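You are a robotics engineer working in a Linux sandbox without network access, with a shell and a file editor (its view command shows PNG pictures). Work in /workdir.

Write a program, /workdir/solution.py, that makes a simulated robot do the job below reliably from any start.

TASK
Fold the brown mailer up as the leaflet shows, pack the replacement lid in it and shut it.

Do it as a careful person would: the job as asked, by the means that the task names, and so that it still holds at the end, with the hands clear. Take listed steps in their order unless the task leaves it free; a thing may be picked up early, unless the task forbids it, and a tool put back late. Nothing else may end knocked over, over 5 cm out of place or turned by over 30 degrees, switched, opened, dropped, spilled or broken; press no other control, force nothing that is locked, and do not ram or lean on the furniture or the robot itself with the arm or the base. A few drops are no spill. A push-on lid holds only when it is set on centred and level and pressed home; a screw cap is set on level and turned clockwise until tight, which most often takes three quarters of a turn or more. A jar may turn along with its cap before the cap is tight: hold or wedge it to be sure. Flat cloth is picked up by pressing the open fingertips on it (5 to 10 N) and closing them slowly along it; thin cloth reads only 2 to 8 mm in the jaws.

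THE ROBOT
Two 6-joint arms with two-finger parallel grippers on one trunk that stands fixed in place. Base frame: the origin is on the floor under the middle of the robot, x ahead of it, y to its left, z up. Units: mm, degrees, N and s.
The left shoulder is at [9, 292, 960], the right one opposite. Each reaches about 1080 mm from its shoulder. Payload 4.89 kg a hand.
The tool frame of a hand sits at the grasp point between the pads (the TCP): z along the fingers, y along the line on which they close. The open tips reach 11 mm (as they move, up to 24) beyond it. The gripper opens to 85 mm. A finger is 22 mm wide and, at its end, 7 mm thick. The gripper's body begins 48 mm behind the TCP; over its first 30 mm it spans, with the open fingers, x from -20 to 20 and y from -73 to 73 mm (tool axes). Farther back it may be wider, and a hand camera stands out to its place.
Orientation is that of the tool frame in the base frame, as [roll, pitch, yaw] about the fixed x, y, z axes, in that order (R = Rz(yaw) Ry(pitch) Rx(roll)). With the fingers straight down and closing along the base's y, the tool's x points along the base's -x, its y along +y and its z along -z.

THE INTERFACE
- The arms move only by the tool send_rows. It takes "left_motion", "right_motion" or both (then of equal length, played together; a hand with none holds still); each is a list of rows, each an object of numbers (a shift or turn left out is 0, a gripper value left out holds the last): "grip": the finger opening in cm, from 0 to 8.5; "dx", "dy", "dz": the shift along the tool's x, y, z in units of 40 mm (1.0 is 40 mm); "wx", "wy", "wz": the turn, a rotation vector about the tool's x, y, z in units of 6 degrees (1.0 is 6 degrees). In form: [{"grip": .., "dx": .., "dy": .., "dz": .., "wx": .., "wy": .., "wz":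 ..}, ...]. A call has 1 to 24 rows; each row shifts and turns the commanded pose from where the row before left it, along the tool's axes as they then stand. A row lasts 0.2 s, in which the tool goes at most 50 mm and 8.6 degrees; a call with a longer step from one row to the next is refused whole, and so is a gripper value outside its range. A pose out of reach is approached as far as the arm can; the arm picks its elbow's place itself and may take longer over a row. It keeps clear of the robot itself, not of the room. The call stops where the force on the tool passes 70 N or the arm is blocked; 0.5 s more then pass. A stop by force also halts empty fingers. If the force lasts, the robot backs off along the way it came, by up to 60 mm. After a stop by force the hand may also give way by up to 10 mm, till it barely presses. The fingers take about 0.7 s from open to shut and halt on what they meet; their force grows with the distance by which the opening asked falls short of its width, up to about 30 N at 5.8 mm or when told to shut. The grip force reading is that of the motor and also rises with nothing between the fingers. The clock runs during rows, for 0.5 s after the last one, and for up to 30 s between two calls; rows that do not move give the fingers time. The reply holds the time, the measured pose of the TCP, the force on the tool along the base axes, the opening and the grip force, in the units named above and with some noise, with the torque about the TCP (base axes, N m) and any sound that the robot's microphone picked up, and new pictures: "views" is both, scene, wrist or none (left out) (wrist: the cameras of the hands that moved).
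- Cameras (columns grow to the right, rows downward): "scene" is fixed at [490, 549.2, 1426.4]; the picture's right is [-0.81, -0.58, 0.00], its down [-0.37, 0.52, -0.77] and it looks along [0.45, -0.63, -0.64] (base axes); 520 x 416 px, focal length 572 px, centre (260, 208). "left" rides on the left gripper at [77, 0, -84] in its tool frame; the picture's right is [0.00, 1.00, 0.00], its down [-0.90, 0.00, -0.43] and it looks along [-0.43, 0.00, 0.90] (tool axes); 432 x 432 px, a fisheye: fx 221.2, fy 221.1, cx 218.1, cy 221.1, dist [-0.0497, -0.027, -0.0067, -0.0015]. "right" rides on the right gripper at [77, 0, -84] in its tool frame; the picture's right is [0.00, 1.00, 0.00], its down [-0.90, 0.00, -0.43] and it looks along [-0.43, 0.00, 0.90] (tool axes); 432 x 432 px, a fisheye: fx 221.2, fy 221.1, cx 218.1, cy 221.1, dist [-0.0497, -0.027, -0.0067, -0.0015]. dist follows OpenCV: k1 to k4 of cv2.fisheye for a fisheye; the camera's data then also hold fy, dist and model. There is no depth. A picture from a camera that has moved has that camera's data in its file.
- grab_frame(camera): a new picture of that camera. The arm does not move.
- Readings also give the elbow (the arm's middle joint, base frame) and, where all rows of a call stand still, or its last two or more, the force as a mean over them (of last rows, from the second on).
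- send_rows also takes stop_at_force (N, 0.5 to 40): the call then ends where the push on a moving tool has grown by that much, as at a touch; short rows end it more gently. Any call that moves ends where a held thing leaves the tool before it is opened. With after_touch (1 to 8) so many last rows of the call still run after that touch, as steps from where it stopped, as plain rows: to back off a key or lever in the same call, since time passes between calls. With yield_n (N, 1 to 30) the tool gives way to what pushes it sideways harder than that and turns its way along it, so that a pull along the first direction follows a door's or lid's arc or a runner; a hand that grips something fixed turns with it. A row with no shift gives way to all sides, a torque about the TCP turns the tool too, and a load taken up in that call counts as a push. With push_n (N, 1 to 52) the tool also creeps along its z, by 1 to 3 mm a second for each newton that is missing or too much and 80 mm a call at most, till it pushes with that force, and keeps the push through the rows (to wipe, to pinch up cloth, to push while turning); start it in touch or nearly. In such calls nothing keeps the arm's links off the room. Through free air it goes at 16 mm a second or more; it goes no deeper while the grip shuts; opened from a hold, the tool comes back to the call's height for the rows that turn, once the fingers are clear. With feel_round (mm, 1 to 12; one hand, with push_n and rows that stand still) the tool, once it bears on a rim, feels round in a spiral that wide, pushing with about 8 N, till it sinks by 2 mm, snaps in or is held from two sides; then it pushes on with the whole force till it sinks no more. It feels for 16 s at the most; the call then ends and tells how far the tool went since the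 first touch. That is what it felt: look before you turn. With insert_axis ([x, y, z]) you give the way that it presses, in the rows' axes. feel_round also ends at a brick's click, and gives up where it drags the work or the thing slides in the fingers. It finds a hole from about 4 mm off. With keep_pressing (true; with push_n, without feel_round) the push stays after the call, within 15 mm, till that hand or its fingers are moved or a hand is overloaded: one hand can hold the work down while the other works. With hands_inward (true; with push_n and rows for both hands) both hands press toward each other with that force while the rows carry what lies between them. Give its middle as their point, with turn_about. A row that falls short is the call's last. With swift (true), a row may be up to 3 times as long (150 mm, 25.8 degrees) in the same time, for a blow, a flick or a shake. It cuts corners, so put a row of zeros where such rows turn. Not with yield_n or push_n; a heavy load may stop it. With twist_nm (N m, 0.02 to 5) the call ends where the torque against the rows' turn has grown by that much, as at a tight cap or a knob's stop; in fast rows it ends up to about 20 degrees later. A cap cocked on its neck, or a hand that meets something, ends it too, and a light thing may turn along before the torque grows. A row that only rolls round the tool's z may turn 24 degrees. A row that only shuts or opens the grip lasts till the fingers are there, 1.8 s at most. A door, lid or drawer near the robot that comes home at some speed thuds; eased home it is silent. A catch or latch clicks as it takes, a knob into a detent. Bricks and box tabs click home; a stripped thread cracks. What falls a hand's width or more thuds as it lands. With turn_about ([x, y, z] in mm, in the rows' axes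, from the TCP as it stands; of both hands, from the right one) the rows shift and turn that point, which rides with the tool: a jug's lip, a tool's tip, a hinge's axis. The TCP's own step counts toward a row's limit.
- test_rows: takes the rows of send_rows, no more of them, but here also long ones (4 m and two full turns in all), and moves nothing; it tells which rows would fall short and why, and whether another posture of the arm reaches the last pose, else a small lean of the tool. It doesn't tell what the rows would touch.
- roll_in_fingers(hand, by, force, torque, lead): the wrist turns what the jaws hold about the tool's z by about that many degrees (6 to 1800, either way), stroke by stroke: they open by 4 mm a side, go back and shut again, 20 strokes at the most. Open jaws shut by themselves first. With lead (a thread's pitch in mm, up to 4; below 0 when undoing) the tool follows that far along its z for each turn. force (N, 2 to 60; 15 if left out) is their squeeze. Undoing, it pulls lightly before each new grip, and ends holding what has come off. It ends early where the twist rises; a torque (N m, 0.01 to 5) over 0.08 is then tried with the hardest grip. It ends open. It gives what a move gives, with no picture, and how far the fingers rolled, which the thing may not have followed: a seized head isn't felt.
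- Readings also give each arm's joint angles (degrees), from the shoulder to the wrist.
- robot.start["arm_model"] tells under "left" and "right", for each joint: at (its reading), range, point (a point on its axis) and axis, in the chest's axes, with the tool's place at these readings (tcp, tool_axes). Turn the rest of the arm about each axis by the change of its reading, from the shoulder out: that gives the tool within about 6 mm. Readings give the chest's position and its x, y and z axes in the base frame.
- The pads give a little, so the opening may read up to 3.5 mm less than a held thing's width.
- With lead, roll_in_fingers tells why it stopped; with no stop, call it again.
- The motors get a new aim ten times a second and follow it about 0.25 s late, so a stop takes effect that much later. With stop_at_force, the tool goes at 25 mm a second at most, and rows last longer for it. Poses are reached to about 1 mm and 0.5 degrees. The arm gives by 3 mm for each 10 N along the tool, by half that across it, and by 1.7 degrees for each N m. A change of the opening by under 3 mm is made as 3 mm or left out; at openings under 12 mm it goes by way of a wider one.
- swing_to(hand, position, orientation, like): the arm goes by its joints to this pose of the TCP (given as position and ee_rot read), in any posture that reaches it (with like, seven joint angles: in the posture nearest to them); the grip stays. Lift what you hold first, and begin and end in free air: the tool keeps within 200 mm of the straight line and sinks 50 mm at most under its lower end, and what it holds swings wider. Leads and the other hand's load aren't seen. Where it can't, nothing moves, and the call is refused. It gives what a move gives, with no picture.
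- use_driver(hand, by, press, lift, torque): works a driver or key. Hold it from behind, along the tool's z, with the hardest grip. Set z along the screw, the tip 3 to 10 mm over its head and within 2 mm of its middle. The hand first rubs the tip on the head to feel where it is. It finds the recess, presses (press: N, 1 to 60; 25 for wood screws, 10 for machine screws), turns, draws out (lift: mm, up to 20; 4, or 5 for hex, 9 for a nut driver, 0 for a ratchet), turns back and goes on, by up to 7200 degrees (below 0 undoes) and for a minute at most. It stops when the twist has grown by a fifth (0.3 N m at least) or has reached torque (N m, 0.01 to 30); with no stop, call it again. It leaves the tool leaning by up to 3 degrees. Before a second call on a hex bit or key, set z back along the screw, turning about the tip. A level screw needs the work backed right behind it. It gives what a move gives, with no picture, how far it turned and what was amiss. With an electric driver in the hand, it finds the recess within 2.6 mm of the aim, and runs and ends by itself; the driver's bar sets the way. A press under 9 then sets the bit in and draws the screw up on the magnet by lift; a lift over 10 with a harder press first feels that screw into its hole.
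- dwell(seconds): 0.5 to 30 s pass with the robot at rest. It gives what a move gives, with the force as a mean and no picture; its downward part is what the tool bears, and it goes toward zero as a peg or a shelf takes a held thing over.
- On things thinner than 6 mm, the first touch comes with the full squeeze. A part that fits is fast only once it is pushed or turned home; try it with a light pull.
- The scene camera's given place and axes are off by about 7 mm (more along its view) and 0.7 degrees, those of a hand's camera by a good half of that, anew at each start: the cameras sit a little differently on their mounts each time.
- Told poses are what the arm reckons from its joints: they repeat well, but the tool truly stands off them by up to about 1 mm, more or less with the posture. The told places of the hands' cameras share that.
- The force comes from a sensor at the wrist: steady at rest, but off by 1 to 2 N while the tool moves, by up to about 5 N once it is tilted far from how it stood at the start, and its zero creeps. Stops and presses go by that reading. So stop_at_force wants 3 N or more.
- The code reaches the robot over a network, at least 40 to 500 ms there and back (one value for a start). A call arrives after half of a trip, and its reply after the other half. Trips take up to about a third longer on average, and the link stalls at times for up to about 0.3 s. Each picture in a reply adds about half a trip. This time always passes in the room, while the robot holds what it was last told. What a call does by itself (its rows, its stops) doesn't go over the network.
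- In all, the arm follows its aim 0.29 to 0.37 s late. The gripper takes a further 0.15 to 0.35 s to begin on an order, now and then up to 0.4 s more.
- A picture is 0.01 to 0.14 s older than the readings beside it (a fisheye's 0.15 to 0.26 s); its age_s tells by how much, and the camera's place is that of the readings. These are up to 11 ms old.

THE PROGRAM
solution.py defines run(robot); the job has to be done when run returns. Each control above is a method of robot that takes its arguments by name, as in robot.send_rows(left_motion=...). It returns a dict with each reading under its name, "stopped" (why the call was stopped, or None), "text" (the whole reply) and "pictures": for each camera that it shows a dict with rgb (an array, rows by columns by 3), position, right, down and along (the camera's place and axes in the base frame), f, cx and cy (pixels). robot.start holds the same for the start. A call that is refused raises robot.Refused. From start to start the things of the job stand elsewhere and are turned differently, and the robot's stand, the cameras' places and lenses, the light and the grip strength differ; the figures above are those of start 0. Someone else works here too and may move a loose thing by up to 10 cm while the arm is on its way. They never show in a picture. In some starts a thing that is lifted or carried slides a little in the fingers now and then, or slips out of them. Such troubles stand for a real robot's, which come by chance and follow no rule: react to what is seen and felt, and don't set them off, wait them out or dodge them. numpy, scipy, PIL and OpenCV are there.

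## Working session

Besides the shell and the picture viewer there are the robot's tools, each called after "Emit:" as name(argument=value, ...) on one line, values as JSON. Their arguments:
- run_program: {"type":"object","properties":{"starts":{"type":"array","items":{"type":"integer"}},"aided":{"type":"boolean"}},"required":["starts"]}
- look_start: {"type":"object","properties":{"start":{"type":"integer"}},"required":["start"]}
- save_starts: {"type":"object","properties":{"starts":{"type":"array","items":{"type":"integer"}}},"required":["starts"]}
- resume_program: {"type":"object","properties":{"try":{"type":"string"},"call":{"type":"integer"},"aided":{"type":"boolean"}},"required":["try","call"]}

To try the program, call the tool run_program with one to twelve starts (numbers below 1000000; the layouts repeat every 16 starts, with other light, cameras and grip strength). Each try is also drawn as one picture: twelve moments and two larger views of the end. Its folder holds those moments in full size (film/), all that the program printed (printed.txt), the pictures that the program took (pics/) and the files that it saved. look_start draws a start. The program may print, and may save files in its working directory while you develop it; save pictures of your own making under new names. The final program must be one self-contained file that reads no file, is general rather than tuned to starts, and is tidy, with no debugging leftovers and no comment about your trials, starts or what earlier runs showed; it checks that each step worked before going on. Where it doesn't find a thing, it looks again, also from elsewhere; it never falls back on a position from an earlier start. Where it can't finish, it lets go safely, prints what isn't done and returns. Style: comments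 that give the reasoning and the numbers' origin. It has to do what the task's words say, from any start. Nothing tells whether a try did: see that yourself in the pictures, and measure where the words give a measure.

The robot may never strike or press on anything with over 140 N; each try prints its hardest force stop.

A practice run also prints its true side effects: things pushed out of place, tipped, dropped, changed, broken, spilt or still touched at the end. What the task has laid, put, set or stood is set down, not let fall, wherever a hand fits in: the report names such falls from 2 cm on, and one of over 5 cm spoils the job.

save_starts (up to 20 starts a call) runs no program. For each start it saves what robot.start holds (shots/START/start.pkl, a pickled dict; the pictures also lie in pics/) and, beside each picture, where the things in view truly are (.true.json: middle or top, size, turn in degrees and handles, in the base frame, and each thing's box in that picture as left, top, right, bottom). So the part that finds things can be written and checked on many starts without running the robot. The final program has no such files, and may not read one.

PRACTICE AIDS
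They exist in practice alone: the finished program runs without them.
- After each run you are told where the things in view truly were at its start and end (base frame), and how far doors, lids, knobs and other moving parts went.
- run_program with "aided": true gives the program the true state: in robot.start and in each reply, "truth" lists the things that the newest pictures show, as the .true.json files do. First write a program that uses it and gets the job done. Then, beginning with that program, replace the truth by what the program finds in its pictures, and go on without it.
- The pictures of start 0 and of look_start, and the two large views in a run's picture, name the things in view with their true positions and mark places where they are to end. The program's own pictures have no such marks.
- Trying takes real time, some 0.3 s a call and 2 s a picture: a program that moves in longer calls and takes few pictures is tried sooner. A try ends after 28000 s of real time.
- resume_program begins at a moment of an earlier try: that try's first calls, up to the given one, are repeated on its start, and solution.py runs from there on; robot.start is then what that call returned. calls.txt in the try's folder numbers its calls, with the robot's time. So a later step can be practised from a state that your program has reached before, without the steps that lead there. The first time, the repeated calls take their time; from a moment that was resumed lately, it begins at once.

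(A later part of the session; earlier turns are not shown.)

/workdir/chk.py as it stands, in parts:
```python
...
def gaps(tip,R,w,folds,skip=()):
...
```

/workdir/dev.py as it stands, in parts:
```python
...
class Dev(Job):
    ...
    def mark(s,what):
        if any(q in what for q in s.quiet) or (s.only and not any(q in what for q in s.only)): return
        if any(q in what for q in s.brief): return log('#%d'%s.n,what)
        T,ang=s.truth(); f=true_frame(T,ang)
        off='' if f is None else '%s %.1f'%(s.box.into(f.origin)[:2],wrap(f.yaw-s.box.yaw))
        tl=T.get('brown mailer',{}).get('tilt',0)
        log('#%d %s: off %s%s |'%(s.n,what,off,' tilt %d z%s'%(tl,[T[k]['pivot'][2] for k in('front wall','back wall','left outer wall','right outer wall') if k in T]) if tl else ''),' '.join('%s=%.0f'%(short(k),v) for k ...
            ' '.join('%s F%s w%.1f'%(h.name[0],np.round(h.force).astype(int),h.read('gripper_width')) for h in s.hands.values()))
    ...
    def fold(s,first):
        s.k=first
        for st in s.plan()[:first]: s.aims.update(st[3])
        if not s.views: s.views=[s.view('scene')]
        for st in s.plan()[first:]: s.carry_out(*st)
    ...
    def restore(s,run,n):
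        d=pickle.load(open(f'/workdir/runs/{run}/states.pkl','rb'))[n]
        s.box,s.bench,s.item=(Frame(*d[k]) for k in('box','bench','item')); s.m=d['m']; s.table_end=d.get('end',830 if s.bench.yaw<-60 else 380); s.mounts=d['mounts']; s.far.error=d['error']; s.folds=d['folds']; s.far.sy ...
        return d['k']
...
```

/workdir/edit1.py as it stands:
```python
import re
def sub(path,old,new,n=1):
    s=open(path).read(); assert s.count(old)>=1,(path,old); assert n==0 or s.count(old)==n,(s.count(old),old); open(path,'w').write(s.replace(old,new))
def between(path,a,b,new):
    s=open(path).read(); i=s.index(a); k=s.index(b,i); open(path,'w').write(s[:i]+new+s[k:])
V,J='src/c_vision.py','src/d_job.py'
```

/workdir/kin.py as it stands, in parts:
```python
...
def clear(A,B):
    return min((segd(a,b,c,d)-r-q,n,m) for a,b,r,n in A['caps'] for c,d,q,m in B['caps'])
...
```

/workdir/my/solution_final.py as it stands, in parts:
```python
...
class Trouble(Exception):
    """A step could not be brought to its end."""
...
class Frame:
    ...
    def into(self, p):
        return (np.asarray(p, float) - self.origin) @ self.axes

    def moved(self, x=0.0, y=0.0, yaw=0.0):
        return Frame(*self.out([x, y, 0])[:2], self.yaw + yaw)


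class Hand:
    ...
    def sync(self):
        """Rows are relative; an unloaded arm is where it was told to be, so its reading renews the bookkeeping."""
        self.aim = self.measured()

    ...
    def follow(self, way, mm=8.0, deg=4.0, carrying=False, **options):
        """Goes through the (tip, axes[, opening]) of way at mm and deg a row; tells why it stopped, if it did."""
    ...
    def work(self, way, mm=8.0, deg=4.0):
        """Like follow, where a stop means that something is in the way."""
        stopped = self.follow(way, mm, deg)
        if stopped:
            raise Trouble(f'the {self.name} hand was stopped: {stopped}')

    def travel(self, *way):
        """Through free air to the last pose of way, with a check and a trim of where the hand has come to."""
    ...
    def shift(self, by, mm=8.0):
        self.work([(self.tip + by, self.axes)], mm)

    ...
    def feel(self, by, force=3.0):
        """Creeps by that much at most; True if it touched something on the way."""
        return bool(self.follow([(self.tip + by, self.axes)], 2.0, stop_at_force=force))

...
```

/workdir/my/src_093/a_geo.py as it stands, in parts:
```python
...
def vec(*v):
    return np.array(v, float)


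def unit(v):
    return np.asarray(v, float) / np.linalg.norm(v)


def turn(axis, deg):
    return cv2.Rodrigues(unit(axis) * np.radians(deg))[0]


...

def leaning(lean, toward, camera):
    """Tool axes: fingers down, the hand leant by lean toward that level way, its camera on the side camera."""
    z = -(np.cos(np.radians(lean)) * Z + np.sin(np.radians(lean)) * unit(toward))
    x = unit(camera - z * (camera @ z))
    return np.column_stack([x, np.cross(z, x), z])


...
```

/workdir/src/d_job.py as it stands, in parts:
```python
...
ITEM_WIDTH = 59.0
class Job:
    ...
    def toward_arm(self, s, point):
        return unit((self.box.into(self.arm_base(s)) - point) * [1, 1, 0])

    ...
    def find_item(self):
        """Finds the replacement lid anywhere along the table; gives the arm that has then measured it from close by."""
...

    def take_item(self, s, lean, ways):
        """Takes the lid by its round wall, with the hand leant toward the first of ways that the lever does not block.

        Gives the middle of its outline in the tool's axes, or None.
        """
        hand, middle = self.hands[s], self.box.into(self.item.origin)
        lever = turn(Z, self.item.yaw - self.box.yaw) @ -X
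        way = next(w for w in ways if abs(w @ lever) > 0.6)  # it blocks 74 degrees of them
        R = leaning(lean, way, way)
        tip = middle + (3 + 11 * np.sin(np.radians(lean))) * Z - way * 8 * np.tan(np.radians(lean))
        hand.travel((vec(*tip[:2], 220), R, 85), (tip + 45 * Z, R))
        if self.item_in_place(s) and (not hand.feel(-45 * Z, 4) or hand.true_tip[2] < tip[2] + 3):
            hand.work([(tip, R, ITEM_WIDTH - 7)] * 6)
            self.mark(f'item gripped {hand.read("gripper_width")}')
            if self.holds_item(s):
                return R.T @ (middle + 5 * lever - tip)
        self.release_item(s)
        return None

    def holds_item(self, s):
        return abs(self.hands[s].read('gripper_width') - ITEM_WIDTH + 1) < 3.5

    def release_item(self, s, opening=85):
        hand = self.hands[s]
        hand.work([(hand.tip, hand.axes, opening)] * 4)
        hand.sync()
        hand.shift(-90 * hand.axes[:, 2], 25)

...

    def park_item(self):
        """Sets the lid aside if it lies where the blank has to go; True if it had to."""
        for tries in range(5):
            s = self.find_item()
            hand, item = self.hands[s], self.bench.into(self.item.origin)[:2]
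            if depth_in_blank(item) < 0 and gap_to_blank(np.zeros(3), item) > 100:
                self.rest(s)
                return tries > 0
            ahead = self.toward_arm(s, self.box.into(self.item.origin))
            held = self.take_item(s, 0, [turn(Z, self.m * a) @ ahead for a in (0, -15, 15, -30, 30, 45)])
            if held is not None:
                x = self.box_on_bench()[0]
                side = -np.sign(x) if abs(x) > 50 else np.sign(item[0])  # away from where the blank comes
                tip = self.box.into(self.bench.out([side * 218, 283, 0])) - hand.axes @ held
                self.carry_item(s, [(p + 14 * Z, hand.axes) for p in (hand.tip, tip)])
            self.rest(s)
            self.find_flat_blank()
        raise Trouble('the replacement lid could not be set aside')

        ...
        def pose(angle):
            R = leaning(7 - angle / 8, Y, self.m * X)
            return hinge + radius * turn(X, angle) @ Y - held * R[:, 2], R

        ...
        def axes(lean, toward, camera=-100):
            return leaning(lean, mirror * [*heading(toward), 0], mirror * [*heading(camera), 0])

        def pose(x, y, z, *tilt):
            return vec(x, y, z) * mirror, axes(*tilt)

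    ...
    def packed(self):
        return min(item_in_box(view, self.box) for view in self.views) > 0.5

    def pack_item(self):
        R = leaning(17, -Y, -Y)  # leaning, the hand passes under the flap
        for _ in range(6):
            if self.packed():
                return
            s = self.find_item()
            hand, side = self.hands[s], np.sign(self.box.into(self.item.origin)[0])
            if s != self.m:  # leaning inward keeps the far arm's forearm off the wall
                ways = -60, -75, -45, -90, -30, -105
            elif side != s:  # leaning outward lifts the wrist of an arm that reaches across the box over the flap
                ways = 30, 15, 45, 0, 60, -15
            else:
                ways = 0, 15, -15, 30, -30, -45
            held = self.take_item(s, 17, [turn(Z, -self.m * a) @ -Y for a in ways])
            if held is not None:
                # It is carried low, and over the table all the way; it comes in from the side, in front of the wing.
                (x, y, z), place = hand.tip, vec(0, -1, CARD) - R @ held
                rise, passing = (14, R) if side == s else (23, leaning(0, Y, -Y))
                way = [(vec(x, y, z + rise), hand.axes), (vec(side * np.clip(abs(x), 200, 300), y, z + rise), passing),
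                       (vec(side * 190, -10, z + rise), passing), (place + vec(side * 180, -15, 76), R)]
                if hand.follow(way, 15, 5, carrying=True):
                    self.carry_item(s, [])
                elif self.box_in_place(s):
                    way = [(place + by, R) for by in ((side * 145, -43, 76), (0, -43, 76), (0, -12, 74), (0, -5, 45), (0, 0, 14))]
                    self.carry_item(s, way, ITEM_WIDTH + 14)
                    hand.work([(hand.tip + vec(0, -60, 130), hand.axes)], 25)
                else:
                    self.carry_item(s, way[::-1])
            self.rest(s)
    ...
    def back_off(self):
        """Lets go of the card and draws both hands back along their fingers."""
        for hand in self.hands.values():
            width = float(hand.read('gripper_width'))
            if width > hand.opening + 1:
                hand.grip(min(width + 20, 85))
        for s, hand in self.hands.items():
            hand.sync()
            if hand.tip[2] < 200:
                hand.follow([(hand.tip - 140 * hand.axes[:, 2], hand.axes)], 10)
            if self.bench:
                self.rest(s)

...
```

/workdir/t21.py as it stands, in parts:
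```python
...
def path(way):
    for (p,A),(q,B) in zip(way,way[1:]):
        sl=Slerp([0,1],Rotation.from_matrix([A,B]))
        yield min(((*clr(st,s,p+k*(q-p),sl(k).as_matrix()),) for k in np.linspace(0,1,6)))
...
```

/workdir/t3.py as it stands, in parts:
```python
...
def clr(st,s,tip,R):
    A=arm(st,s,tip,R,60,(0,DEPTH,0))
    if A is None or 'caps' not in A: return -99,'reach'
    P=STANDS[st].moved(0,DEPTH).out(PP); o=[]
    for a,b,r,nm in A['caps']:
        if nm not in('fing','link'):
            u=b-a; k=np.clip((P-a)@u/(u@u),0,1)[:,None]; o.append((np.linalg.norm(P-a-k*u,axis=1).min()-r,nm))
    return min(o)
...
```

```bash
cd /workdir; cat > e.py <<'E'
from edit1 import *
sub('src/a_geo.py','''def leaning(lean, toward, camera):''','''# The open hand as balls (x, y, z, radius): fingers, knuckles, camera and wrist.
BALLS = np.array([(0, side * y, -back, r) for side in (-1, 1) for y, back, r in ((47, 5, 12), (49, 30, 13), (55, 68, 24))]
                 + [(80, 0, -108, 26), (0, 0, -120, 48), (0, 0, -190, 48), (0, 0, -255, 55)])


def gap_to_box(tip, R):
    """How near the open hand comes to the tray, or to the upright lid and its wings, on its way down to that pose."""
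    balls = tip + BALLS[:, :3] @ R.T
    return min((np.linalg.norm(balls - np.clip(balls, low, high), axis=1) - BALLS[:, 3]).min()
               for low, high in (((-96, -60, 0), (96, 60, 61)), ((-86, 5, 0), (86, 85, 205))))


def leaning(lean, toward, camera):''')
between(J,"    def pack_item(self):","            if held is not None:\n                # It is carried",'''    def pack_item(self):
        R = leaning(17, -Y, -Y)  # leaning, the hand passes under the flap
        for tries in range(1, 7):
            if self.packed():
                return
            s = self.find_item()
            hand, item = self.hands[s], self.box.into(self.item.origin)
            side = np.sign(item[0])
            if s != self.m:  # leaning inward keeps the far arm's forearm off the wall
                angles = -60, -75, -45, -90, -30, -105
            elif side != s:  # leaning outward lifts the wrist of an arm that reaches across the box over the flap
                angles = 30, 15, 45, 0, 60, -15, 75, 90
            else:
                angles = 0, 15, -15, 30, -30, -45, -60, -75, -90
            ways = [turn(Z, -self.m * a) @ -Y for a in angles]
            ways.sort(key=lambda way: -min(gap_to_box(item + 6 * Z, leaning(17, way, way)), 8 * tries))
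            held = self.take_item(s, 17, ways)
''')
between(J,"                way = [(vec(x, y, z + rise), hand.axes)","                if hand.follow(way, 15, 5, carrying=True)",'''                beside = vec(side * np.clip(abs(x), 200, 300), y, z + rise)
                way = [(vec(x, y, z + rise), hand.axes), (beside, hand.axes), (beside, passing),
                       (vec(side * 190, -10, z + rise), passing), (place + vec(side * 180, -15, 76), R)]
''')
E
python e.py; sed -n '/def pack_item/,/def lid_pose/p' src/d_job.py
cat > t22.py <<'E'
import t3
from t3 import *
for st in 'ABC':
  for x,y in ((135,-20),(135,40),(164,-54),(120,115),(150,150),(218,213),(-135,-20),(-135,40),(-120,115),(-150,150)):
    out=[]
    for a in ((-15,0,15,30,45,60,75,90,105) if x>0 else (30,15,0,-15,-30,-45,-60,-75,-90,-105)):
        w=turn(Z,a)@-Y; R=leaning(17,w,w); tip=vec(x,y,6)
        A=arm(st,-1,tip,R,85,(0,70,0)); A2=arm(st,-1,tip+214*Z,R,85,(0,70,0))
        g=min(gaps(tip+h*Z,R,85,folds)[0][0] for h in (0,40,80,120))
        out.append('%d:%3.0f/%3.0f/%3.0f%s'%(a,gap_to_box(tip,R),g,clr(st,-1,tip,R)[0],'' if A and A['ok'] and A2 and A2['ok'] else '!')+('(q7 %.0f)'%A['q7'] if A and 'q7' in A and abs(a)>=90 else ''))
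    print(st,(x,y),' '.join(out))
E
python t22.py
```

```text
    def pack_item(self):
        R = leaning(17, -Y, -Y)  # leaning, the hand passes under the flap
        for tries in range(1, 7):
            if self.packed():
                return
            s = self.find_item()
            hand, item = self.hands[s], self.box.into(self.item.origin)
            side = np.sign(item[0])
            if s != self.m:  # leaning inward keeps the far arm's forearm off the wall
                angles = -60, -75, -45, -90, -30, -105
            elif side != s:  # leaning outward lifts the wrist of an arm that reaches across the box over the flap
                angles = 30, 15, 45, 0, 60, -15, 75, 90
            else:
                angles = 0, 15, -15, 30, -30, -45, -60, -75, -90
            ways = [turn(Z, -self.m * a) @ -Y for a in angles]
            ways.sort(key=lambda way: -min(gap_to_box(item + 6 * Z, leaning(17, way, way)), 8 * tries))
            held = self.take_item(s, 17, ways)
            if held is not None:
                # It is carried low, and over the table all the way; it comes in from the side, in front of the wing.
                (x, y, z), place = hand.tip, vec(0, -1, CARD) - R @ held
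                rise, passing = (14, R) if side == s else (23, leaning(0, Y, -Y))
                beside = vec(side * np.clip(abs(x), 200, 300), y, z + rise)
                way = [(vec(x, y, z + rise), hand.axes), (beside, hand.axes), (beside, passing),
                       (vec(side * 190, -10, z + rise), passing), (place + vec(side * 180, -15, 76), R)]
                if hand.follow(way, 15, 5, carrying=True):
                    self.carry_item(s, [])
                elif self.box_in_place(s):
                    way = [(place + by, R) for by in ((side * 145, -43, 76), (0, -43, 76), (0, -12, 74), (0, -5, 45), (0, 0, 14))]
                    self.carry_item(s, way, ITEM_WIDTH + 14)
                    hand.work([(hand.tip + vec(0, -60, 130), hand.axes)], 25)
                else:
                    self.carry_item(s, way[::-1])
            self.rest(s)
            self.find_box({})
            self.reseat_box()
            self.mark(f'item in box {[item_in_box(view, self.box) for view in self.views]}')
        raise Trouble('the replacement lid could not be put in the box')

    def lid_pose(self, ajar, flap, on_flap=0.0):
A (135, -20) -15:-14/ -3/ 26 0:-14/ -3/ 31 15:-14/ -3/ 36 30:-13/ -3/ 42 45: -5/ -3/ 47 60:  5/  7/ 51 75: 17/ 19/ 54 90: 28/ 30/ 55(q7 112) 105: 16/ 17/ 52(q7 126)
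A (135, 40) -15:-24/ -3/  7 0:-24/ -3/ 16 15:-23/ -3/ 25 30:-14/ -3/ 33 45: -7/ -3/ 40 60:  5/  1/ 39 75: 16/ 17/ 30 90: 28/ 24/ 25(q7 110) 105: 26/ 21/ 25(q7 125)
A (164, -54) -15:-10/ -3/ 49 0: -2/ -2/ 55 15: 11/ 11/ 62 30: 22/ 20/ 67 45: 34/ 29/ 72 60: 46/ 38/ 76 75: 58/ 48/ 78 90: 57/ 52/ 79(q7 115) 105: 45/ 46/ 72(q7 130)
A (120, 115) -15:-28/ -3/-18 0:-14/ -3/ -5 15:-24/ -3/  6 30:-24/ -3/  0 45:-15/ -3/ -3 60: -7/ -3/  0 75:  4/  3/  8 90: 15/ 17/ 21(q7 107) 105: 27/ 26/ 34(q7 122)
A (150, 150) -15:  3/ 10/-20 0: 17/ 29/-19 15: 11/ 24/-18 30:  9/ 23/-14 45: 17/ 26/ -5 60: 30/ 29/  9 75: 44/ 34/ 24 90: 56/ 47/ 34(q7 109) 105: 68/ 58/ 41!(q7 123)
A (218, 213) -15: 79/ 79/ -0 0: 94/101/ -0 15:102/ 91/  4 30:102/ 86/ 12 45:107/ 90/ 17! 60:117/ 93/-99! 75:130/102/-99! 90:144/114/-99! 105:156/126/-99!
A (-135, -20) 30:-14/ -3/ 22 15:-14/ -3/ 26 0:-14/ -3/ 31 -15:-14/ -3/ 36 -30:-13/ -3/ 42 -45: -5/ -3/ 47 -60:  5/  7/ 51 -75: 17/ 19/ 54 -90: 28/ 30/ 55(q7 -107) -105: 16/ 17/ 52(q7 -122)
A (-135, 40) 30:-24/ -3/ -4 15:-24/ -3/  7 0:-24/ -3/ 16 -15:-23/ -3/ 25 -30:-14/ -3/ 33 -45: -7/ -3/ 40 -60:  5/  1/ 46 -75: 16/ 17/ 48 -90: 28/ 24/ 47(q7 -105) -105: 26/ 21/ 44(q7 -120)
A (-120, 115) 30:-42/ -3/-29 15:-28/ -3/-18 0:-14/ -3/ -5 -15:-24/ -3/  7 -30:-24/ -3/ 17 -45:-15/ -3/ 26 -60: -7/ -3/ 34 -75:  4/  3/ 41 -90: 15/ 17/ 47(q7 -103) -105: 27/ 26/ 52(q7 -118)
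A (-150, 150) 30:-16/ -3/ -9 15:  3/ 10/ 19 0: 17/ 29/ 32 -15: 11/ 24/ 45 -30:  9/ 23/ 58 -45: 17/ 26/ 69 -60: 30/ 29/ 78 -75: 44/ 34/ 86 -90: 56/ 47/ 92(q7 -104) -105: 68/ 58/ 97(q7 -119)
B (135, -20) -15:-14/ -3/ 26 0:-14/ -3/ 31 15:-14/ -3/ 36 30:-13/ -3/ 35 45: -5/ -3/ 31 60:  5/  7/ 28 75: 17/ 19/ 27 90: 28/ 30/ 29(q7 139) 105: 16/ 17/ 33(q7 153)
B (135, 40) -15:-24/ -3/ -4 0:-24/ -3/ -2 15:-23/ -3/ -0 30:-14/ -3/  2 45: -7/ -3/  8 60:  5/  1/ 15 75: 16/ 17/ 23 90: 28/ 24/ 30(q7 136) 105: 26/ 21/ 37(q7 149)
B (164, -54) -15:-10/ -3/ 49 0: -2/ -2/ 55 15: 11/ 11/ 59 30: 22/ 20/ 55 45: 34/ 29/ 49 60: 46/ 38/ 43 75: 58/ 48/ 39 90: 57/ 52/ 37(q7 143) 105: 45/ 46/ 36(q7 156)
B (120, 115) -15:-28/ -3/-20 0:-14/ -3/-16 15:-24/ -3/-10 30:-24/ -3/ -3 45:-15/ -3/  5 60: -7/ -3/ 17 75:  4/  3/ 30 90: 15/ 17/ 43(q7 131) 105: 27/ 26/ 52(q7 145)
B (150, 150) -15:  3/ 10/-20 0: 17/ 29/-16 15: 11/ 24/ -8 30:  9/ 23/  4 45: 17/ 26/ 20 60: 30/ 29/ 38 75: 44/ 34/ 55 90: 56/ 47/ 70(q7 131) 105: 68/ 58/ 79(q7 145)
B (218, 213) -15: 79/ 79/ 14 0: 94/101/ 31 15:102/ 91/ 45 30:102/ 86/ 53 45:107/ 90/ 55 60:117/ 93/ 50! 75:130/102/ 25! 90:144/114/-99! 105:156/126/-99!
B (-135, -20) 30:-14/ -3/ 22 15:-14/ -3/ 26 0:-14/ -3/ 31 -15:-14/ -3/ 36 -30:-13/ -3/ 42 -45: -5/ -3/ 47 -60:  5/  7/ 51 -75: 17/ 19/ 54 -90: 28/ 30/ 55(q7 -80) -105: 16/ 17/ 52(q7 -95)
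B (-135, 40) 30:-24/ -3/ -4 15:-24/ -3/  7 0:-24/ -3/ 16 -15:-23/ -3/ 25 -30:-14/ -3/ 33 -45: -7/ -3/ 40 -60:  5/  1/ 46 -75: 16/ 17/ 48 -90: 28/ 24/ 47(q7 -81) -105: 26/ 21/ 44(q7 -97)
B (-120, 115) 30:-42/ -3/-29 15:-28/ -3/-18 0:-14/ -3/ -5 -15:-24/ -3/  7 -30:-24/ -3/ 17 -45:-15/ -3/ 26 -60: -7/ -3/ 34 -75:  4/  3/ 41 -90: 15/ 17/ 47(q7 -80) -105: 27/ 26/ 52(q7 -96)
B (-150, 150) 30:-16/ -3/ -9 15:  3/ 10/ 19 0: 17/ 29/ 32 -15: 11/ 24/ 45 -30:  9/ 23/ 58 -45: 17/ 26/ 69 -60: 30/ 29/ 78 -75: 44/ 34/ 86 -90: 56/ 47/ 92(q7 -84) -105: 68/ 58/ 97(q7 -100)
C (135, -20) -15:-14/ -3/ 26 0:-14/ -3/ 30 15:-14/ -3/ 30 30:-13/ -3/ 28 45: -5/ -3/ 25 60:  5/  7/ 24 75: 17/ 19/ 26 90: 28/ 30/ 30(q7 142) 105: 16/ 17/ 34(q7 156)
C (135, 40) -15:-24/ -3/-11 0:-24/ -3/ -7 15:-23/ -3/ -3 30:-14/ -3/  2 45: -7/ -3/  9 60:  5/  1/ 17 75: 16/ 17/ 25 90: 28/ 24/ 33(q7 139) 105: 26/ 21/ 39(q7 152)
C (164, -54) -15:-10/ -3/ 49 0: -2/ -2/ 51 15: 11/ 11/ 50 30: 22/ 20/ 47 45: 34/ 29/ 42 60: 46/ 38/ 39 75: 58/ 48/ 37 90: 57/ 52/ 36(q7 146) 105: 45/ 46/ 36(q7 159)
C (120, 115) -15:-28/ -3/-20 0:-14/ -3/-15 15:-24/ -3/ -9 30:-24/ -3/ -1 45:-15/ -3/  7 60: -7/ -3/ 19 75:  4/  3/ 32 90: 15/ 17/ 45(q7 134) 105: 27/ 26/ 52(q7 147)
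C (150, 150) -15:  3/ 10/-20 0: 17/ 29/-15 15: 11/ 24/ -7 30:  9/ 23/  7 45: 17/ 26/ 23 60: 30/ 29/ 40 75: 44/ 34/ 58 90: 56/ 47/ 69(q7 134) 105: 68/ 58/ 79(q7 147)
C (218, 213) -15: 79/ 79/ 12 0: 94/101/ 28 15:102/ 91/ 47 30:102/ 86/ 66 45:107/ 90/ 72 60:117/ 93/ 73 75:130/102/ 69! 90:144/114/ 54!(q7 134) 105:156/126/-99!(q7 148)
C (-135, -20) 30:-14/ -3/ 22 15:-14/ -3/ 26 0:-14/ -3/ 31 -15:-14/ -3/ 36 -30:-13/ -3/ 42 -45: -5/ -3/ 47 -60:  5/  7/ 51 -75: 17/ 19/ 54 -90: 28/ 30/ 55(q7 -77) -105: 16/ 17/ 52(q7 -93)
C (-135, 40) 30:-24/ -3/ -4 15:-24/ -3/  7 0:-24/ -3/ 16 -15:-23/ -3/ 25 -30:-14/ -3/ 33 -45: -7/ -3/ 40 -60:  5/  1/ 46 -75: 16/ 17/ 48 -90: 28/ 24/ 47(q7 -79) -105: 26/ 21/ 44(q7 -95)
C (-120, 115) 30:-42/ -3/-29 15:-28/ -3/-18 0:-14/ -3/ -5 -15:-24/ -3/  7 -30:-24/ -3/ 17 -45:-15/ -3/ 26 -60: -7/ -3/ 34 -75:  4/  3/ 41 -90: 15/ 17/ 47(q7 -79) -105: 27/ 26/ 52(q7 -95)
C (-150, 150) 30:-16/ -3/ -9 15:  3/ 10/ 19 0: 17/ 29/ 32 -15: 11/ 24/ 45 -30:  9/ 23/ 58 -45: 17/ 26/ 69 -60: 30/ 29/ 78 -75: 44/ 34/ 86 -90: 56/ 47/ 92(q7 -83) -105: 68/ 58/ 97(q7 -99)
```

```bash
cd /workdir; cat > e.py <<'E'
from edit1 import *
between('src/a_geo.py','# The open hand as balls','def leaning(','''# The open hand as balls (x, y, z, radius): fingers, knuckles, camera and body.
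BALLS = np.array([(0, side * y, -back, r) for side in (-1, 1) for y, back, r in ((47, 5, 12), (49, 30, 13), (55, 68, 24))]
                 + [(80, 0, -108, 26), (0, 0, -120, 45), (0, 0, -190, 45), (0, 0, -255, 45)])


''')
sub(J,'''    def pack_item(self):''','''    def gap_to_box(self, s, tip, R):
        """How near the open hand and its wrist come to the tray or the upright lid, on their way down to that pose."""
        across = turn(Z, -10 * s) @ np.cross(self.toward_arm(s, tip), Z)
        bend = tip - 255 * R[:, 2] - 100 * unit(np.cross(R[:, 2], across))  # the wrist's links are 100 and 127 mm long
        balls = np.vstack([tip + BALLS[:, :3] @ R.T, bend - np.outer([0, 64, 127], s * across)])
        return min((np.linalg.norm(balls - np.clip(balls, low, high), axis=1) - [*BALLS[:, 3], 45, 45, 45]).min()
                   for low, high in (((-96, -60, 0), (96, 60, 61)), ((-84, 5, 0), (84, 80, 200))))

    def pack_item(self):''')
sub(J,"-min(gap_to_box(item + 6 * Z,","-min(self.gap_to_box(s, item + 6 * Z,")
E
python e.py
cat > t22.py <<'E'
import t3
from t3 import *
class Q(Job):
    def __init__(s,st): s.box=STANDS[st].moved(0,70)
    def arm_base(s,h): return vec(60,-420*h,740)
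for st in 'ABC':
  j=Q(st)
  for x,y in ((135,40),(164,-54),(120,115),(150,150),(120,213),(170,213),(218,213),(218,120),(160,290),(-120,115),(-218,213)):
    out=[]
    for a in ((-15,0,15,30,45,60,75,90) if x>0 else (30,15,0,-15,-30,-45,-60,-75,-90)):
        w=turn(Z,a)@-Y; R=leaning(17,w,w); tip=vec(x,y,6)
        A=arm(st,-1,tip,R,85,(0,70,0)); A2=arm(st,-1,tip+214*Z,R,85,(0,70,0))
        g=min(gaps(tip+h*Z,R,85,folds)[0][0] for h in (0,40,80,120))
        out.append('%d:%3.0f/%3.0f%s'%(a,j.gap_to_box(-1,tip,R),min(g,clr(st,-1,tip,R)[0]),'' if A and A['ok'] and A2 and A2['ok'] else '!' if A and A['ok'] else '!!'))
    print(st,(x,y),' '.join(out))
E
python t22.py
```

```text
A (135, 40) -15:-24/ -3 0:-24/ -3 15:-21/ -3 30:-14/ -3 45: -7/ -3 60:  5/  1 75: 16/ 17 90: 20/ 24
A (164, -54) -15:-10/ -3 0: -2/ -2 15: 11/ 11 30: 22/ 20 45: 34/ 29 60: 46/ 38 75: 58/ 48 90: 57/ 52
A (120, 115) -15:-23/-18 0: -9/ -5 15:-22/ -3 30:-24/ -3 45:-14/ -3 60: -7/ -3 75:  3/  3 90: 11/ 17
A (150, 150) -15:-24/-20 0:-24/-19 15:-21/-18 30:-17/-14 45:-11/ -5 60: -4/  9 75:  3/ 24 90: 11/ 34
A (120, 213) -15:-24/-21 0:-24/-13 15:-22/ -7 30:-18/  4 45:-13/ 15 60: -2/ 23 75: 13/ 27! 90: 32/ 17!
A (170, 213) -15:-24/ -7 0:-24/ -4 15:-21/  2 30:-17/  8 45:-10/ 15 60:  3/ 19! 75: 20/-99! 90: 40/-99!!
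A (218, 213) -15:-24/ -0 0:-24/ -0 15:-20/  4 30: -7/ 12 45: 10/ 17! 60: 28/-99!! 75: 46/-99!! 90: 63/-99!!
A (218, 120) -15:-22/-11 0:-19/-11 15:-17/-10 30: -8/ -4 45:  6/  8 60: 19/ 22 75: 30/ 38 90: 37/ 50
A (160, 290) -15: 13/  2! 0: 11/ -1! 15: 16/ -9! 30: 29/-99!! 45: 43/-99!! 60: 59/-99!! 75: 78/-99!! 90: 99/-99!!
A (-120, 115) 30:-37/-29 15:-23/-18 0: -9/ -5 -15:-22/ -3 -30:-24/ -3 -45:-14/ -3 -60: -7/ -3 -75:  4/  3 -90: 15/ 17
A (-218, 213) 30: 33/ 43 15: 50/ 58 0: 69/ 74 -15: 88/ 91 -30:107/ 86 -45:111/ 90 -60:121/ 93 -75:134/102 -90:148/114
B (135, 40) -15:-24/ -4 0:-24/ -3 15:-21/ -3 30:-14/ -3 45: -7/ -3 60:  5/  1 75: 16/ 17 90: 25/ 24
B (164, -54) -15:-10/ -3 0: -2/ -2 15: 11/ 11 30: 22/ 20 45: 34/ 29 60: 44/ 38 75: 37/ 39 90: 32/ 37
B (120, 115) -15:-23/-20 0:-19/-16 15:-22/-10 30:-24/ -3 45:-14/ -3 60: -7/ -3 75:  4/  3 90: 15/ 17
B (150, 150) -15:-23/-20 0:-19/-16 15:-14/ -8 30: -8/  4 45:  1/ 20 60: 12/ 29 75: 22/ 34 90: 34/ 47
B (120, 213) -15:-23/-20 0:-21/-18 15:-16/-10 30: -6/  4 45:  6/ 22 60: 21/ 41 75: 39/ 61 90: 56/ 73
B (170, 213) -15:-19/-15 0:-17/ -4 15:-12/ 13 30: -0/ 32 45: 17/ 52 60: 37/ 70 75: 57/ 71 90: 76/ 65!
B (218, 213) -15:-14/ 14 0: -5/ 31 15: 12/ 45 30: 28/ 53 45: 44/ 55 60: 65/ 50! 75: 86/ 25! 90:105/-99!!
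B (218, 120) -15:-22/-16 0:-18/ -7 15:-12/  6 30: -4/ 23 45:  9/ 38 60: 22/ 50 75: 37/ 59 90: 52/ 64
B (160, 290) -15: 14/ 30 0: 18/ 32 15: 31/ 43 30: 49/ 59 45: 68/ 62! 60: 87/ 46! 75:108/-99!! 90:128/-99!!
B (-120, 115) 30:-37/-29 15:-23/-18 0: -9/ -5 -15:-22/ -3 -30:-24/ -3 -45:-14/ -3 -60: -7/ -3 -75:  4/  3 -90: 15/ 17
B (-218, 213) 30: 63/ 56 15: 83/ 79 0:103/101 -15:108/ 91 -30:107/ 86 -45:111/ 90 -60:121/ 93 -75:134/102 -90:148/114
C (135, 40) -15:-24/-11 0:-24/ -7 15:-21/ -3 30:-14/ -3 45: -7/ -3 60:  5/  1 75: 16/ 17 90: 26/ 24
C (164, -54) -15:-10/ -3 0: -2/ -2 15: 11/ 11 30: 22/ 20 45: 34/ 29 60: 38/ 38 75: 33/ 37 90: 30/ 36
C (120, 115) -15:-23/-20 0:-18/-15 15:-22/ -9 30:-24/ -3 45:-14/ -3 60: -7/ -3 75:  4/  3 90: 15/ 17
C (150, 150) -15:-22/-20 0:-18/-15 15:-13/ -7 30: -6/  7 45:  2/ 23 60: 12/ 29 75: 23/ 34 90: 36/ 47
C (120, 213) -15:-23/-18 0:-20/-16 15:-15/ -8 30: -4/  5 45:  9/ 23 60: 25/ 42 75: 40/ 62 90: 56/ 73
C (170, 213) -15:-20/-15 0:-14/ -5 15: -9/ 11 30:  2/ 30 45: 20/ 51 60: 40/ 71 75: 60/ 80 90: 79/ 85
C (218, 213) -15:-11/ 12 0: -4/ 28 15: 13/ 47 30: 32/ 66 45: 51/ 72 60: 71/ 73 75: 91/ 69! 90:108/ 54!
C (218, 120) -15:-21/-14 0:-17/ -4 15:-11/ 10 30: -3/ 27 45: 10/ 45 60: 25/ 58 75: 41/ 69 90: 57/ 77
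C (160, 290) -15: 16/ 32 0: 19/ 34 15: 31/ 44 30: 49/ 60 45: 69/ 80 60: 89/ 85 75:109/ 73! 90:128/ 45!
C (-120, 115) 30:-37/-29 15:-23/-18 0: -9/ -5 -15:-22/ -3 -30:-24/ -3 -45:-14/ -3 -60: -7/ -3 -75:  4/  3 -90: 15/ 17
C (-218, 213) 30: 63/ 56 15: 83/ 79 0:106/101 -15:108/ 91 -30:107/ 86 -45:111/ 90 -60:121/ 93 -75:134/102 -90:148/114
```

```bash
cd /workdir; for r in runs/081_* runs/094_*; do echo -n "$r: "; grep -h "READY" $r/log.txt | awk '{printf "%s ",$NF}' | cut -c1-4 | tr -d '\n'; grep -h "   item \[" $r/log.txt | sed 's/.* at //' | tr -s ' ' | tr '\n' ' '; grep -h -m1 "push from" $r/log.txt | cut -d' ' -f2-; done
```

```text
runs/081_start240: -89.[617.8 99.3] [619.1 98.1] [619.8 99.1] push from [359.8 157.4  39.6]
runs/081_start241: -90.[667.1 99.4] [667.8 98.4] [667.1 101.8] [605.1 35.5] push from [360.1 103.9  15.8]
runs/081_start242: -90.[460. 150.9] [461. 151.] [462.9 151.4] push from [146.1  77.4   8.1]
runs/081_start243: -45.[79.6 56.9] [216.9 281.6] [215.7 282.2] [216.1 282.6] push from [-133.2  146.8   53. ]
runs/081_start244: -45.[212.7 167.8] [215.4 280.6] [221.3 278.9] [219.7 279.3] push from [-163.3  160.6   -9.1]
runs/081_start245: -44.[69. 55.4] [215.1 285. ] [213.9 285.2] [213.1 285.2] push from [-202.4   60.8   -5.8]
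runs/081_start246: -90.[594.2 190.5] [594.5 189.6] [591.6 193.8] push from [255.2 178.8 -92.2]
runs/081_start247: -44.[235.3 76. ] [225.2 288. ] [223.7 289.7] [224.8 289. ] push from [-237.8  160.9   42.9]
runs/094_start248: -44.[ 4.1 53. ] [220.5 292.1] [220.9 291.2] [219.6 290.5] push from [-292.8  163.4    7.9]
runs/094_start249: -45.[ 31.4 124.9] [218. 280.8] [215.8 280.5] [215.7 279.5] push from [-245.4   92.1  -10.2]
runs/094_start250: -89.[579.2 63.5] [580. 61.7] [578.5 65. ] push from [336.2 105.8  22.8]
runs/094_start251: -89.[623.4 222.2] [623.8 221.6] [620.5 220.8] [546.8 276.7] push from [290.2 124.8  26.8]
runs/094_start252: -89.[487.4 142.9] [488.2 142. ] [486.9 143.5] push from [217.3  95.  -19.9]
runs/094_start253: -44.[126.7 157.8] [217.9 279. ] [217.6 280. ] [217.9 280.8] [288. 293.4] push from [-185.8  158.1  -23.1]
runs/094_start254: -45.[-19. 67.6] [218.8 282.8] [221.7 280.6] [221.4 280.7] push from [-222.5  135.8  -41.7]
runs/094_start255: -89.[449.5 116.6] [449.6 116.2] [450.5 114.4] push from [255.6 129.7 -42.9]
```

```bash
cd /workdir; cat > e.py <<'E'
from edit1 import *
between(J,"    def gap_to_box(self, s, tip, R):","    def pack_item(self):","")
between(J,"    def take_item(self, s, lean, ways):","        hand.travel((vec(*tip[:2], 220)",'''    def clearance(self, s, tip, R):
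        """How far the open hand and its wrist stay from the table's end and the box, on their way down to that pose."""
        across = turn(Z, -10 * s) @ np.cross(self.toward_arm(s, tip), Z)
        bend = tip - 255 * R[:, 2] - 100 * unit(np.cross(R[:, 2], across))  # the wrist's links are 100 and 127 mm long
        balls = np.vstack([tip + BALLS[:, :3] @ R.T, bend - np.outer([0, 64, 127], s * across)])
        gaps = [self.table_end + self.m * self.bench.into(self.box.out(balls))[:, 0]]
        if 'back' in self.aims:  # the tray, and the upright lid with its wings
            gaps += [np.linalg.norm(balls - np.clip(balls, low, high), axis=1)
                     for low, high in (((-96, -60, 0), (96, 60, 61)), ((-84, 5, 0), (84, 80, 200)))]
        return np.min(np.subtract(gaps, [*BALLS[:, 3], 45, 45, 45]))

    def take_item(self, s, lean, ways, room):
        """Takes the lid by its round wall; gives the middle of its outline in the tool's axes, or None.

        The hand leans toward the first of ways that the lever does not block and that leaves so much room, or the most.
        """
        hand, middle = self.hands[s], self.box.into(self.item.origin)
        lever = turn(Z, self.item.yaw - self.box.yaw) @ -X
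        way = max((w for w in ways if abs(w @ lever) > 0.6),  # it blocks 74 degrees of them
                  key=lambda w: min(self.clearance(s, middle, leaning(lean, w, w)), room))
        R = leaning(lean, way, way)
        self.mark(f'item way {np.degrees(np.arctan2(way[0], -way[1])):.0f} room {self.clearance(s, middle, R):.0f}')
        tip = middle + (3 + 11 * np.sin(np.radians(lean))) * Z - way * 8 * np.tan(np.radians(lean))
''')
sub(J,"for a in (0, -15, 15, -30, 30, 45)])","for a in (0, -15, 15, -30, 30, 45, -45, -60)], 8 + 8 * tries)")
between(J,"        for tries in range(1, 7):","            if held is not None:\n                # It is carried",'''        for tries in range(6):
            if self.packed():
                return
            s = self.find_item()
            hand, side = self.hands[s], np.sign(self.box.into(self.item.origin)[0])
            if s != self.m:  # leaning inward keeps the far arm's forearm off the wall
                angles = -60, -75, -45, -90, -30, -105, -15, 0
            elif side != s:  # leaning outward lifts the wrist of an arm that reaches across the box over the flap
                angles = 30, 15, 45, 0, 60, -15, 75, -30, 90, -45, -60
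            else:
                angles = 0, 15, -15, 30, -30, -45, -60, -75, -90
            held = self.take_item(s, 17, [turn(Z, -self.m * a) @ -Y for a in angles], 8 + 8 * tries)
''')
sub(J,"np.clip(abs(x), 200, 300)","np.clip(abs(x), 200, 280)")
E
python e.py; grep -h "survey end" runs/081_*/log.txt runs/094_*/log.txt | cut -d' ' -f4 | tr '\n' ' '
cat > solution.py <<'E'
import sys; sys.path.insert(0,'/workdir')
from dev import *
class T(Dev):
    """sets the item down at awkward places instead of packing it"""
    places=[(135,30),(130,130),(150,200),(315,200),(165,-50)]
    def box_in_place(s,h):
        return not s.places if s.holds_item(h) else super().box_in_place(h)
    def carry_item(s,h,way,*a):
        if s.places and not a and way:
            hand=s.hands[h]; x,y=s.places.pop(0); z=way[-1][0][2]
            w=turn(Z,60 if x<200 else -15)@-Y; R=leaning(17,w,w)
            way=way[:2]+[(vec(220,y,z),way[1][1]),(vec(220,y,z),R),(vec(x,y,z),R)]
            a=(70,)
        super().carry_item(h,way,*a)
def run(robot):
    j=T(robot); k=j.restore('101_start249',791); j.only=('trouble','shoved','gain','item')
    j.fold(k)
E
```

```text
835 830 835 380 365 385 830 380 335 365 885 835 840 380 365 835 
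```

Emit:
resume_program(try="101_start249", call=791, aided=true)

```text
start 249: the program ran to its end; ended at 2187 s after 374 calls; force stops 0; side effects: none; picture: runs/103_start249/film.png
truly, at the start (base frame, mm): brown mailer middle [456.0, 560.0, 741.0], turned -55.0 degrees; replacement lid middle [681.0, 388.0, 756.0], turned -156.0 degrees; brown mailer inside top [459.0, 562.0, 743.0], turned -55.0 degrees; brown mailer left inner wall middle [349.0, 713.0, 741.0], turned to 0.0 degrees (shut 90.0, open 0.0); brown mailer left wall top middle [367.0, 687.0, 741.0], turned to 0.0 degrees (shut 90.0, open 0.0); brown mailer left outer wall middle [386.0, 661.0, 741.0], turned to -0.0 degrees (shut 90.0, open 0.0); brown mailer left back ear middle [459.0, 702.0, 741.0], turned to 0.0 degrees (shut 90.0, open 0.0); brown mailer left front ear middle [321.0, 606.0, 741.0], turned to -0.0 degrees (shut 90.0, open 0.0); brown mailer left lid wing middle [537.0, 742.0, 741.0], turned to 0.0 degrees (shut 90.0, open 0.0); brown mailer back wall middle [526.0, 609.0, 741.0], turned to -0.0 degrees (shut 90.0, open 0.0); brown mailer front wall middle [386.0, 511.0, 741.0], turned to 0.0 degrees (shut 90.0, open 0.0); brown mailer lid middle [595.0, 657.0, 741.0], turned to -0.0 degrees (shut 90.0, open 0.0)
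truly, at the end (base frame, mm): brown mailer left wall top middle [555.0, 444.0, 799.0], turned to 93.5 degrees (shut 90.0, open 0.0); brown mailer left outer wall middle [553.0, 447.0, 771.0], turned to 89.5 degrees (shut 90.0, open 0.0); brown mailer left inner wall middle [558.0, 442.0, 771.0], turned to 85.8 degrees (shut 90.0, open 0.0); brown mailer lid middle [620.0, 381.0, 797.0], turned to 91.5 degrees (shut 90.0, open 0.0); brown mailer back wall middle [659.0, 421.0, 771.0], turned to 90.9 degrees (shut 90.0, open 0.0); brown mailer front wall middle [580.0, 340.0, 770.0], turned to 89.5 degrees (shut 90.0, open 0.0); brown mailer right wall top middle [684.0, 317.0, 799.0], turned to 91.1 degrees (shut 90.0, open 0.0); brown mailer right inner wall middle [681.0, 320.0, 771.0], turned to 88.2 degrees (shut 90.0, open 0.0); brown mailer right outer wall middle [686.0, 315.0, 771.0], turned to 89.5 degrees (shut 90.0, open 0.0)
truly, parts that move: brown mailer left inner wall turns from 90 (shut) to 0 (open) degrees: 0 at the start, 0 to 85.8 on the way, 85.8 at the end; brown mailer left wall top turns from 90 (shut) to 0 (open) degrees: 0 at the start, 0 to 93.6 on the way, 93.5 at the end; brown mailer left outer wall turns from 90 (shut) to 0 (open) degrees: -0 at the start, -0 to 89.5 on the way, 89.5 at the end; brown mailer left back ear turns from 90 (shut) to 0 (open) degrees: 0 at the start, 0 to 0 on the way, 0 at the end; brown mailer left front ear turns from 90 (shut) to 0 (open) degrees: -0 at the start, -0 to 89.5 on the way, 89.5 at the end; brown mailer left lid wing turns from 90 (shut) to 0 (open) degrees: 0 at the start, 0 to 96.1 on the way, 95.7 at the end; brown mailer back wall turns from 90 (shut) to 0 (open) degrees: -0 at the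 start, -0 to 91.3 on the way, 90.9 at the end; brown mailer front wall turns from 90 (shut) to 0 (open) degrees: 0 at the start, 0 to 90.2 on the way, 89.5 at the end
While packing the replacement lid: the replacement lid could not be put in the box.
```

```bash
cd /workdir; ./lastlog | grep -v "MOVED\|item close\|item 1" | cut -c1-230
```

```text
/workdir/runs/103_start249/
   item [-1.2 -0.3 -4. ] at [215.4 279.2]
#804 item way 15 room -1
#811 item gripped 58.8
#816 item carried True
#831 trouble lost 0.08: off [-107.5   58.9] 6.0 | Li=86 Lo=90 Lt=94 Lw=96 Ri=88 Ro=90 Rt=91 Rw=94 back=91 flap=55 front=90 lid=-12 | l F[-1  0 -2] w0.0 r F[0 1 0] w40.3
#844 trouble strayed -98 58 6: off [ 1.  -1.2] 0.4 | Lo=90 Lt=94 Lw=96 Ri=88 Ro=90 Rt=91 Rw=94 back=91 flap=55 front=90 lid=-12 | l F[ 0  0 -1] w0.0 r F[0 0 0] w40.3
#861 item in box [np.float32(0.0), np.float32(0.0)]
#864 item 0.96
   item [-0.3  0.5 11. ] at [149.5  96.5]
#879 item way 75 room 14
#885 item gripped 58.8
#890 item carried True
#905 trouble lost 0.14: off [-95.7  35.4] 48.2 | Li=86 Lo=90 Lt=94 Lw=96 Ri=88 Rt=91 Rw=94 back=90 flap=63 front=90 lid=-11 | l F[-1  1 -1] w0.0 r F[0 1 0] w40.3
#918 trouble strayed -97 40 48: off [-0.6 -2.4] 0.2 | Lo=90 Lt=94 Lw=96 Ri=88 Rt=91 Rw=94 back=90 flap=63 front=90 lid=-11 | l F[ 0  0 -1] w0.0 r F[0 0 1] w40.3
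#935 item in box [np.float32(0.0), np.float32(0.0)]
   item [-0.9  0.7  6. ] at [134.4 202.4]
#945 item way 60 room 3
#952 item gripped 58.8
#957 item carried True
#973 item in box [np.float32(0.0), np.float32(0.0)]
   item [-1.9  2.4  6. ] at [154.4 272.4]
#983 item way 60 room 21
#990 item gripped 58.8
#995 item carried True
#1010 item in box [np.float32(0.0), np.float32(0.0)]
   item [-0.8 -1.4  1. ] at [313.4 269.9]
#1020 item way -60 room 18
#1025 item gripped 58.8
#1030 item carried True
#1046 item in box [np.float32(0.0), np.float32(0.0)]
   item [-1.  1.  2.] at [165.7  19.8]
#1056 item way 45 room 38
#1063 item gripped 58.3
#1066 item carried True
#1081 item in box [np.float32(1.0), np.float32(1.0)]
#1084 trouble the replacement lid could not be put in the box: off [ 1.  -1.3] 0.3 | Li=86 Lo=90 Lt=94 Lw=96 Ri=88 Rt=91 Rw=95 back=90 flap=62 front=90 lid=-11 | l F[ 0  0 -1] w0.0 r F[0 1 1] w40.3
#1093 FAILED 11 packing the re | m 0.89 | err [-1.   1.4 -0.3] | bench [-2.9 73.8  0.9] | 
   packed [-0.8  1.2] -83
#1100 DONE 11 packing the re | m 0.89 | err [-1.   1.3 -0.3] | bench [-2.9 73.7  0.9] | 
#1103 gain 0.00
#1123 DONE 12 lowering the l | m 0.90 0.90 0.61 0.58 | err [-1.1  1.6 -0.3] | bench [-3.6 81.7  0.6] | lid=50(51) flap=68(67)
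#1127 gain 0.00
#1165 DONE 13 tucking the fl | m 0.87 0.85 0.77 0.68 | err [-1.9  0.6 -0.4] | bench [-4.7 80.9  0.4] | lid=89(92) flap=83(88)
```

```bash
cd /workdir; cat > e.py <<'E'
from edit1 import *
between(J,"    def release_item(self, s, opening=85):","    def park_item(self):",'''    def release_item(self, s, opening=85, away=140 * Z):
        """Opens, and draws the hand back until it is higher than the box's upright lid."""
        hand = self.hands[s]
        hand.work([(hand.tip, hand.axes, opening)] * 4)
        hand.sync()
        hand.shift(-90 * hand.axes[:, 2], 25)
        hand.shift(away, 25)

    def carry_item(self, s, way, *release):
        """Carries the lid along way, which ends just above its place, and sets it down, unless it slips out."""
        hand = self.hands[s]
        hand.follow(way, 15, 5, carrying=True)
        if self.holds_item(s):
            hand.feel(-(hand.tip[2] + 2) * Z, 3)
        self.mark(f'item carried {self.holds_item(s)}')
        self.release_item(s, *release)

''')
sub(J,'''                    self.carry_item(s, way, ITEM_WIDTH + 14)
                    hand.work([(hand.tip + vec(0, -60, 130), hand.axes)], 25)
''','''                    self.carry_item(s, way, ITEM_WIDTH + 14, vec(0, -60, 130))
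''')
sub(J,"        raise Trouble('the replacement lid could not be put in the box')","        if not self.packed():\n            raise Trouble('the replacement lid could not be put in the box')")
sub(J,'''                hand.follow([(hand.tip - 140 * hand.axes[:, 2], hand.axes)], 10)
''','''                clear = hand.tip - 140 * hand.axes[:, 2]
                hand.follow([(clear, hand.axes), (vec(*clear[:2], max(clear[2], 230)), hand.axes)], 10)
''')
E
python e.py
```

```text
(no output)
```

Emit:
resume_program(try="101_start249", call=791, aided=true)

```text
start 249: the program ran to its end; ended at 2091 s after 319 calls; force stops 0; side effects: none; picture: runs/104_start249/film.png
truly, at the start (base frame, mm): brown mailer middle [456.0, 560.0, 741.0], turned -55.0 degrees; replacement lid middle [681.0, 388.0, 756.0], turned -156.0 degrees; brown mailer inside top [459.0, 562.0, 743.0], turned -55.0 degrees; brown mailer left inner wall middle [349.0, 713.0, 741.0], turned to 0.0 degrees (shut 90.0, open 0.0); brown mailer left wall top middle [367.0, 687.0, 741.0], turned to 0.0 degrees (shut 90.0, open 0.0); brown mailer left outer wall middle [386.0, 661.0, 741.0], turned to -0.0 degrees (shut 90.0, open 0.0); brown mailer left back ear middle [459.0, 702.0, 741.0], turned to 0.0 degrees (shut 90.0, open 0.0); brown mailer left front ear middle [321.0, 606.0, 741.0], turned to -0.0 degrees (shut 90.0, open 0.0); brown mailer left lid wing middle [537.0, 742.0, 741.0], turned to 0.0 degrees (shut 90.0, open 0.0); brown mailer back wall middle [526.0, 609.0, 741.0], turned to -0.0 degrees (shut 90.0, open 0.0); brown mailer front wall middle [386.0, 511.0, 741.0], turned to 0.0 degrees (shut 90.0, open 0.0); brown mailer lid middle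 [595.0, 657.0, 741.0], turned to -0.0 degrees (shut 90.0, open 0.0)
truly, at the end (base frame, mm): brown mailer left wall top middle [565.0, 433.0, 799.0], turned to 93.5 degrees (shut 90.0, open 0.0); brown mailer left outer wall middle [562.0, 435.0, 771.0], turned to 89.5 degrees (shut 90.0, open 0.0); brown mailer left inner wall middle [567.0, 430.0, 771.0], turned to 85.8 degrees (shut 90.0, open 0.0); brown mailer lid middle [629.0, 369.0, 797.0], turned to 91.5 degrees (shut 90.0, open 0.0); brown mailer back wall middle [668.0, 408.0, 771.0], turned to 90.9 degrees (shut 90.0, open 0.0); brown mailer front wall middle [588.0, 329.0, 770.0], turned to 89.5 degrees (shut 90.0, open 0.0); brown mailer right wall top middle [692.0, 304.0, 799.0], turned to 91.1 degrees (shut 90.0, open 0.0)
truly, parts that move: brown mailer left inner wall turns from 90 (shut) to 0 (open) degrees: 0 at the start, 0 to 85.8 on the way, 85.8 at the end; brown mailer left wall top turns from 90 (shut) to 0 (open) degrees: 0 at the start, 0 to 93.6 on the way, 93.5 at the end; brown mailer left outer wall turns from 90 (shut) to 0 (open) degrees: -0 at the start, -0 to 89.5 on the way, 89.5 at the end; brown mailer left back ear turns from 90 (shut) to 0 (open) degrees: 0 at the start, 0 to 0 on the way, 0 at the end; brown mailer left front ear turns from 90 (shut) to 0 (open) degrees: -0 at the start, -0 to 89.5 on the way, 89.5 at the end; brown mailer left lid wing turns from 90 (shut) to 0 (open) degrees: 0 at the start, 0 to 96.1 on the way, 96 at the end; brown mailer back wall turns from 90 (shut) to 0 (open) degrees: -0 at the start, -0 to 91.3 on the way, 90.9 at the end; brown mailer front wall turns from 90 (shut) to 0 (open) degrees: 0 at the start, 0 to 89.7 on the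 way, 89.5 at the end
```

```bash
cd /workdir; ./lastlog | grep -v "MOVED\|item close\|item 1" | cut -c1-230
```

```text
/workdir/runs/104_start249/
   item [-1.2 -0.3 -4. ] at [215.4 279.2]
#805 item way 15 room -1
#812 item gripped 58.8
#817 item carried True
#832 item in box [np.float32(0.0), np.float32(0.0)]
#835 item 0.81
   item [-0.9  0.3 12. ] at [149.6  96.2]
#855 item way 75 room 14
#862 item gripped 58.8
#867 item carried True
#882 item in box [np.float32(0.0), np.float32(0.0)]
   item [-0.6  1.8  7. ] at [145.3 199.5]
#895 item way 60 room 4
#900 item gripped 58.8
#905 item carried True
#922 item in box [np.float32(0.0), np.float32(0.0)]
   item [-1.6  2.6  7. ] at [166.  269.3]
#935 item way 60 room 23
#942 item gripped 58.8
#947 item carried True
#960 item in box [np.float32(0.0), np.float32(0.0)]
   item [  -3.5   -1.5 -170. ] at [326.4 274. ]
#970 item way -60 room 4
#975 item gripped 58.8
#980 item carried True
#992 item in box [np.float32(0.0), np.float32(0.0)]
   item [ -1.2  -0.2 -11. ] at [180.7  16.4]
#1002 item way 45 room 38
#1008 item gripped 58.8
#1011 item carried True
#1028 item in box [np.float32(1.0), np.float32(1.0)]
   packed [-2.2  1.7] -89
#1038 DONE 11 packing the re | m 0.88 | err [-1.   1.1 -0.4] | bench [10.5 68.2  0. ] | 
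#1040 gain 0.00
#1058 DONE 12 lowering the l | m 0.90 0.91 0.60 0.60 | err [-0.7  1.6 -0.2] | bench [11.  78.3 -0.3] | lid=50(51) flap=69(67)
#1062 gain 0.00
#1110 DONE 13 tucking the fl | m 0.86 0.85 0.76 0.68 | err [-1.1  0.5 -0.4] | bench [10.6 78.4 -0.3] | lid=90(92) flap=81(88)
```

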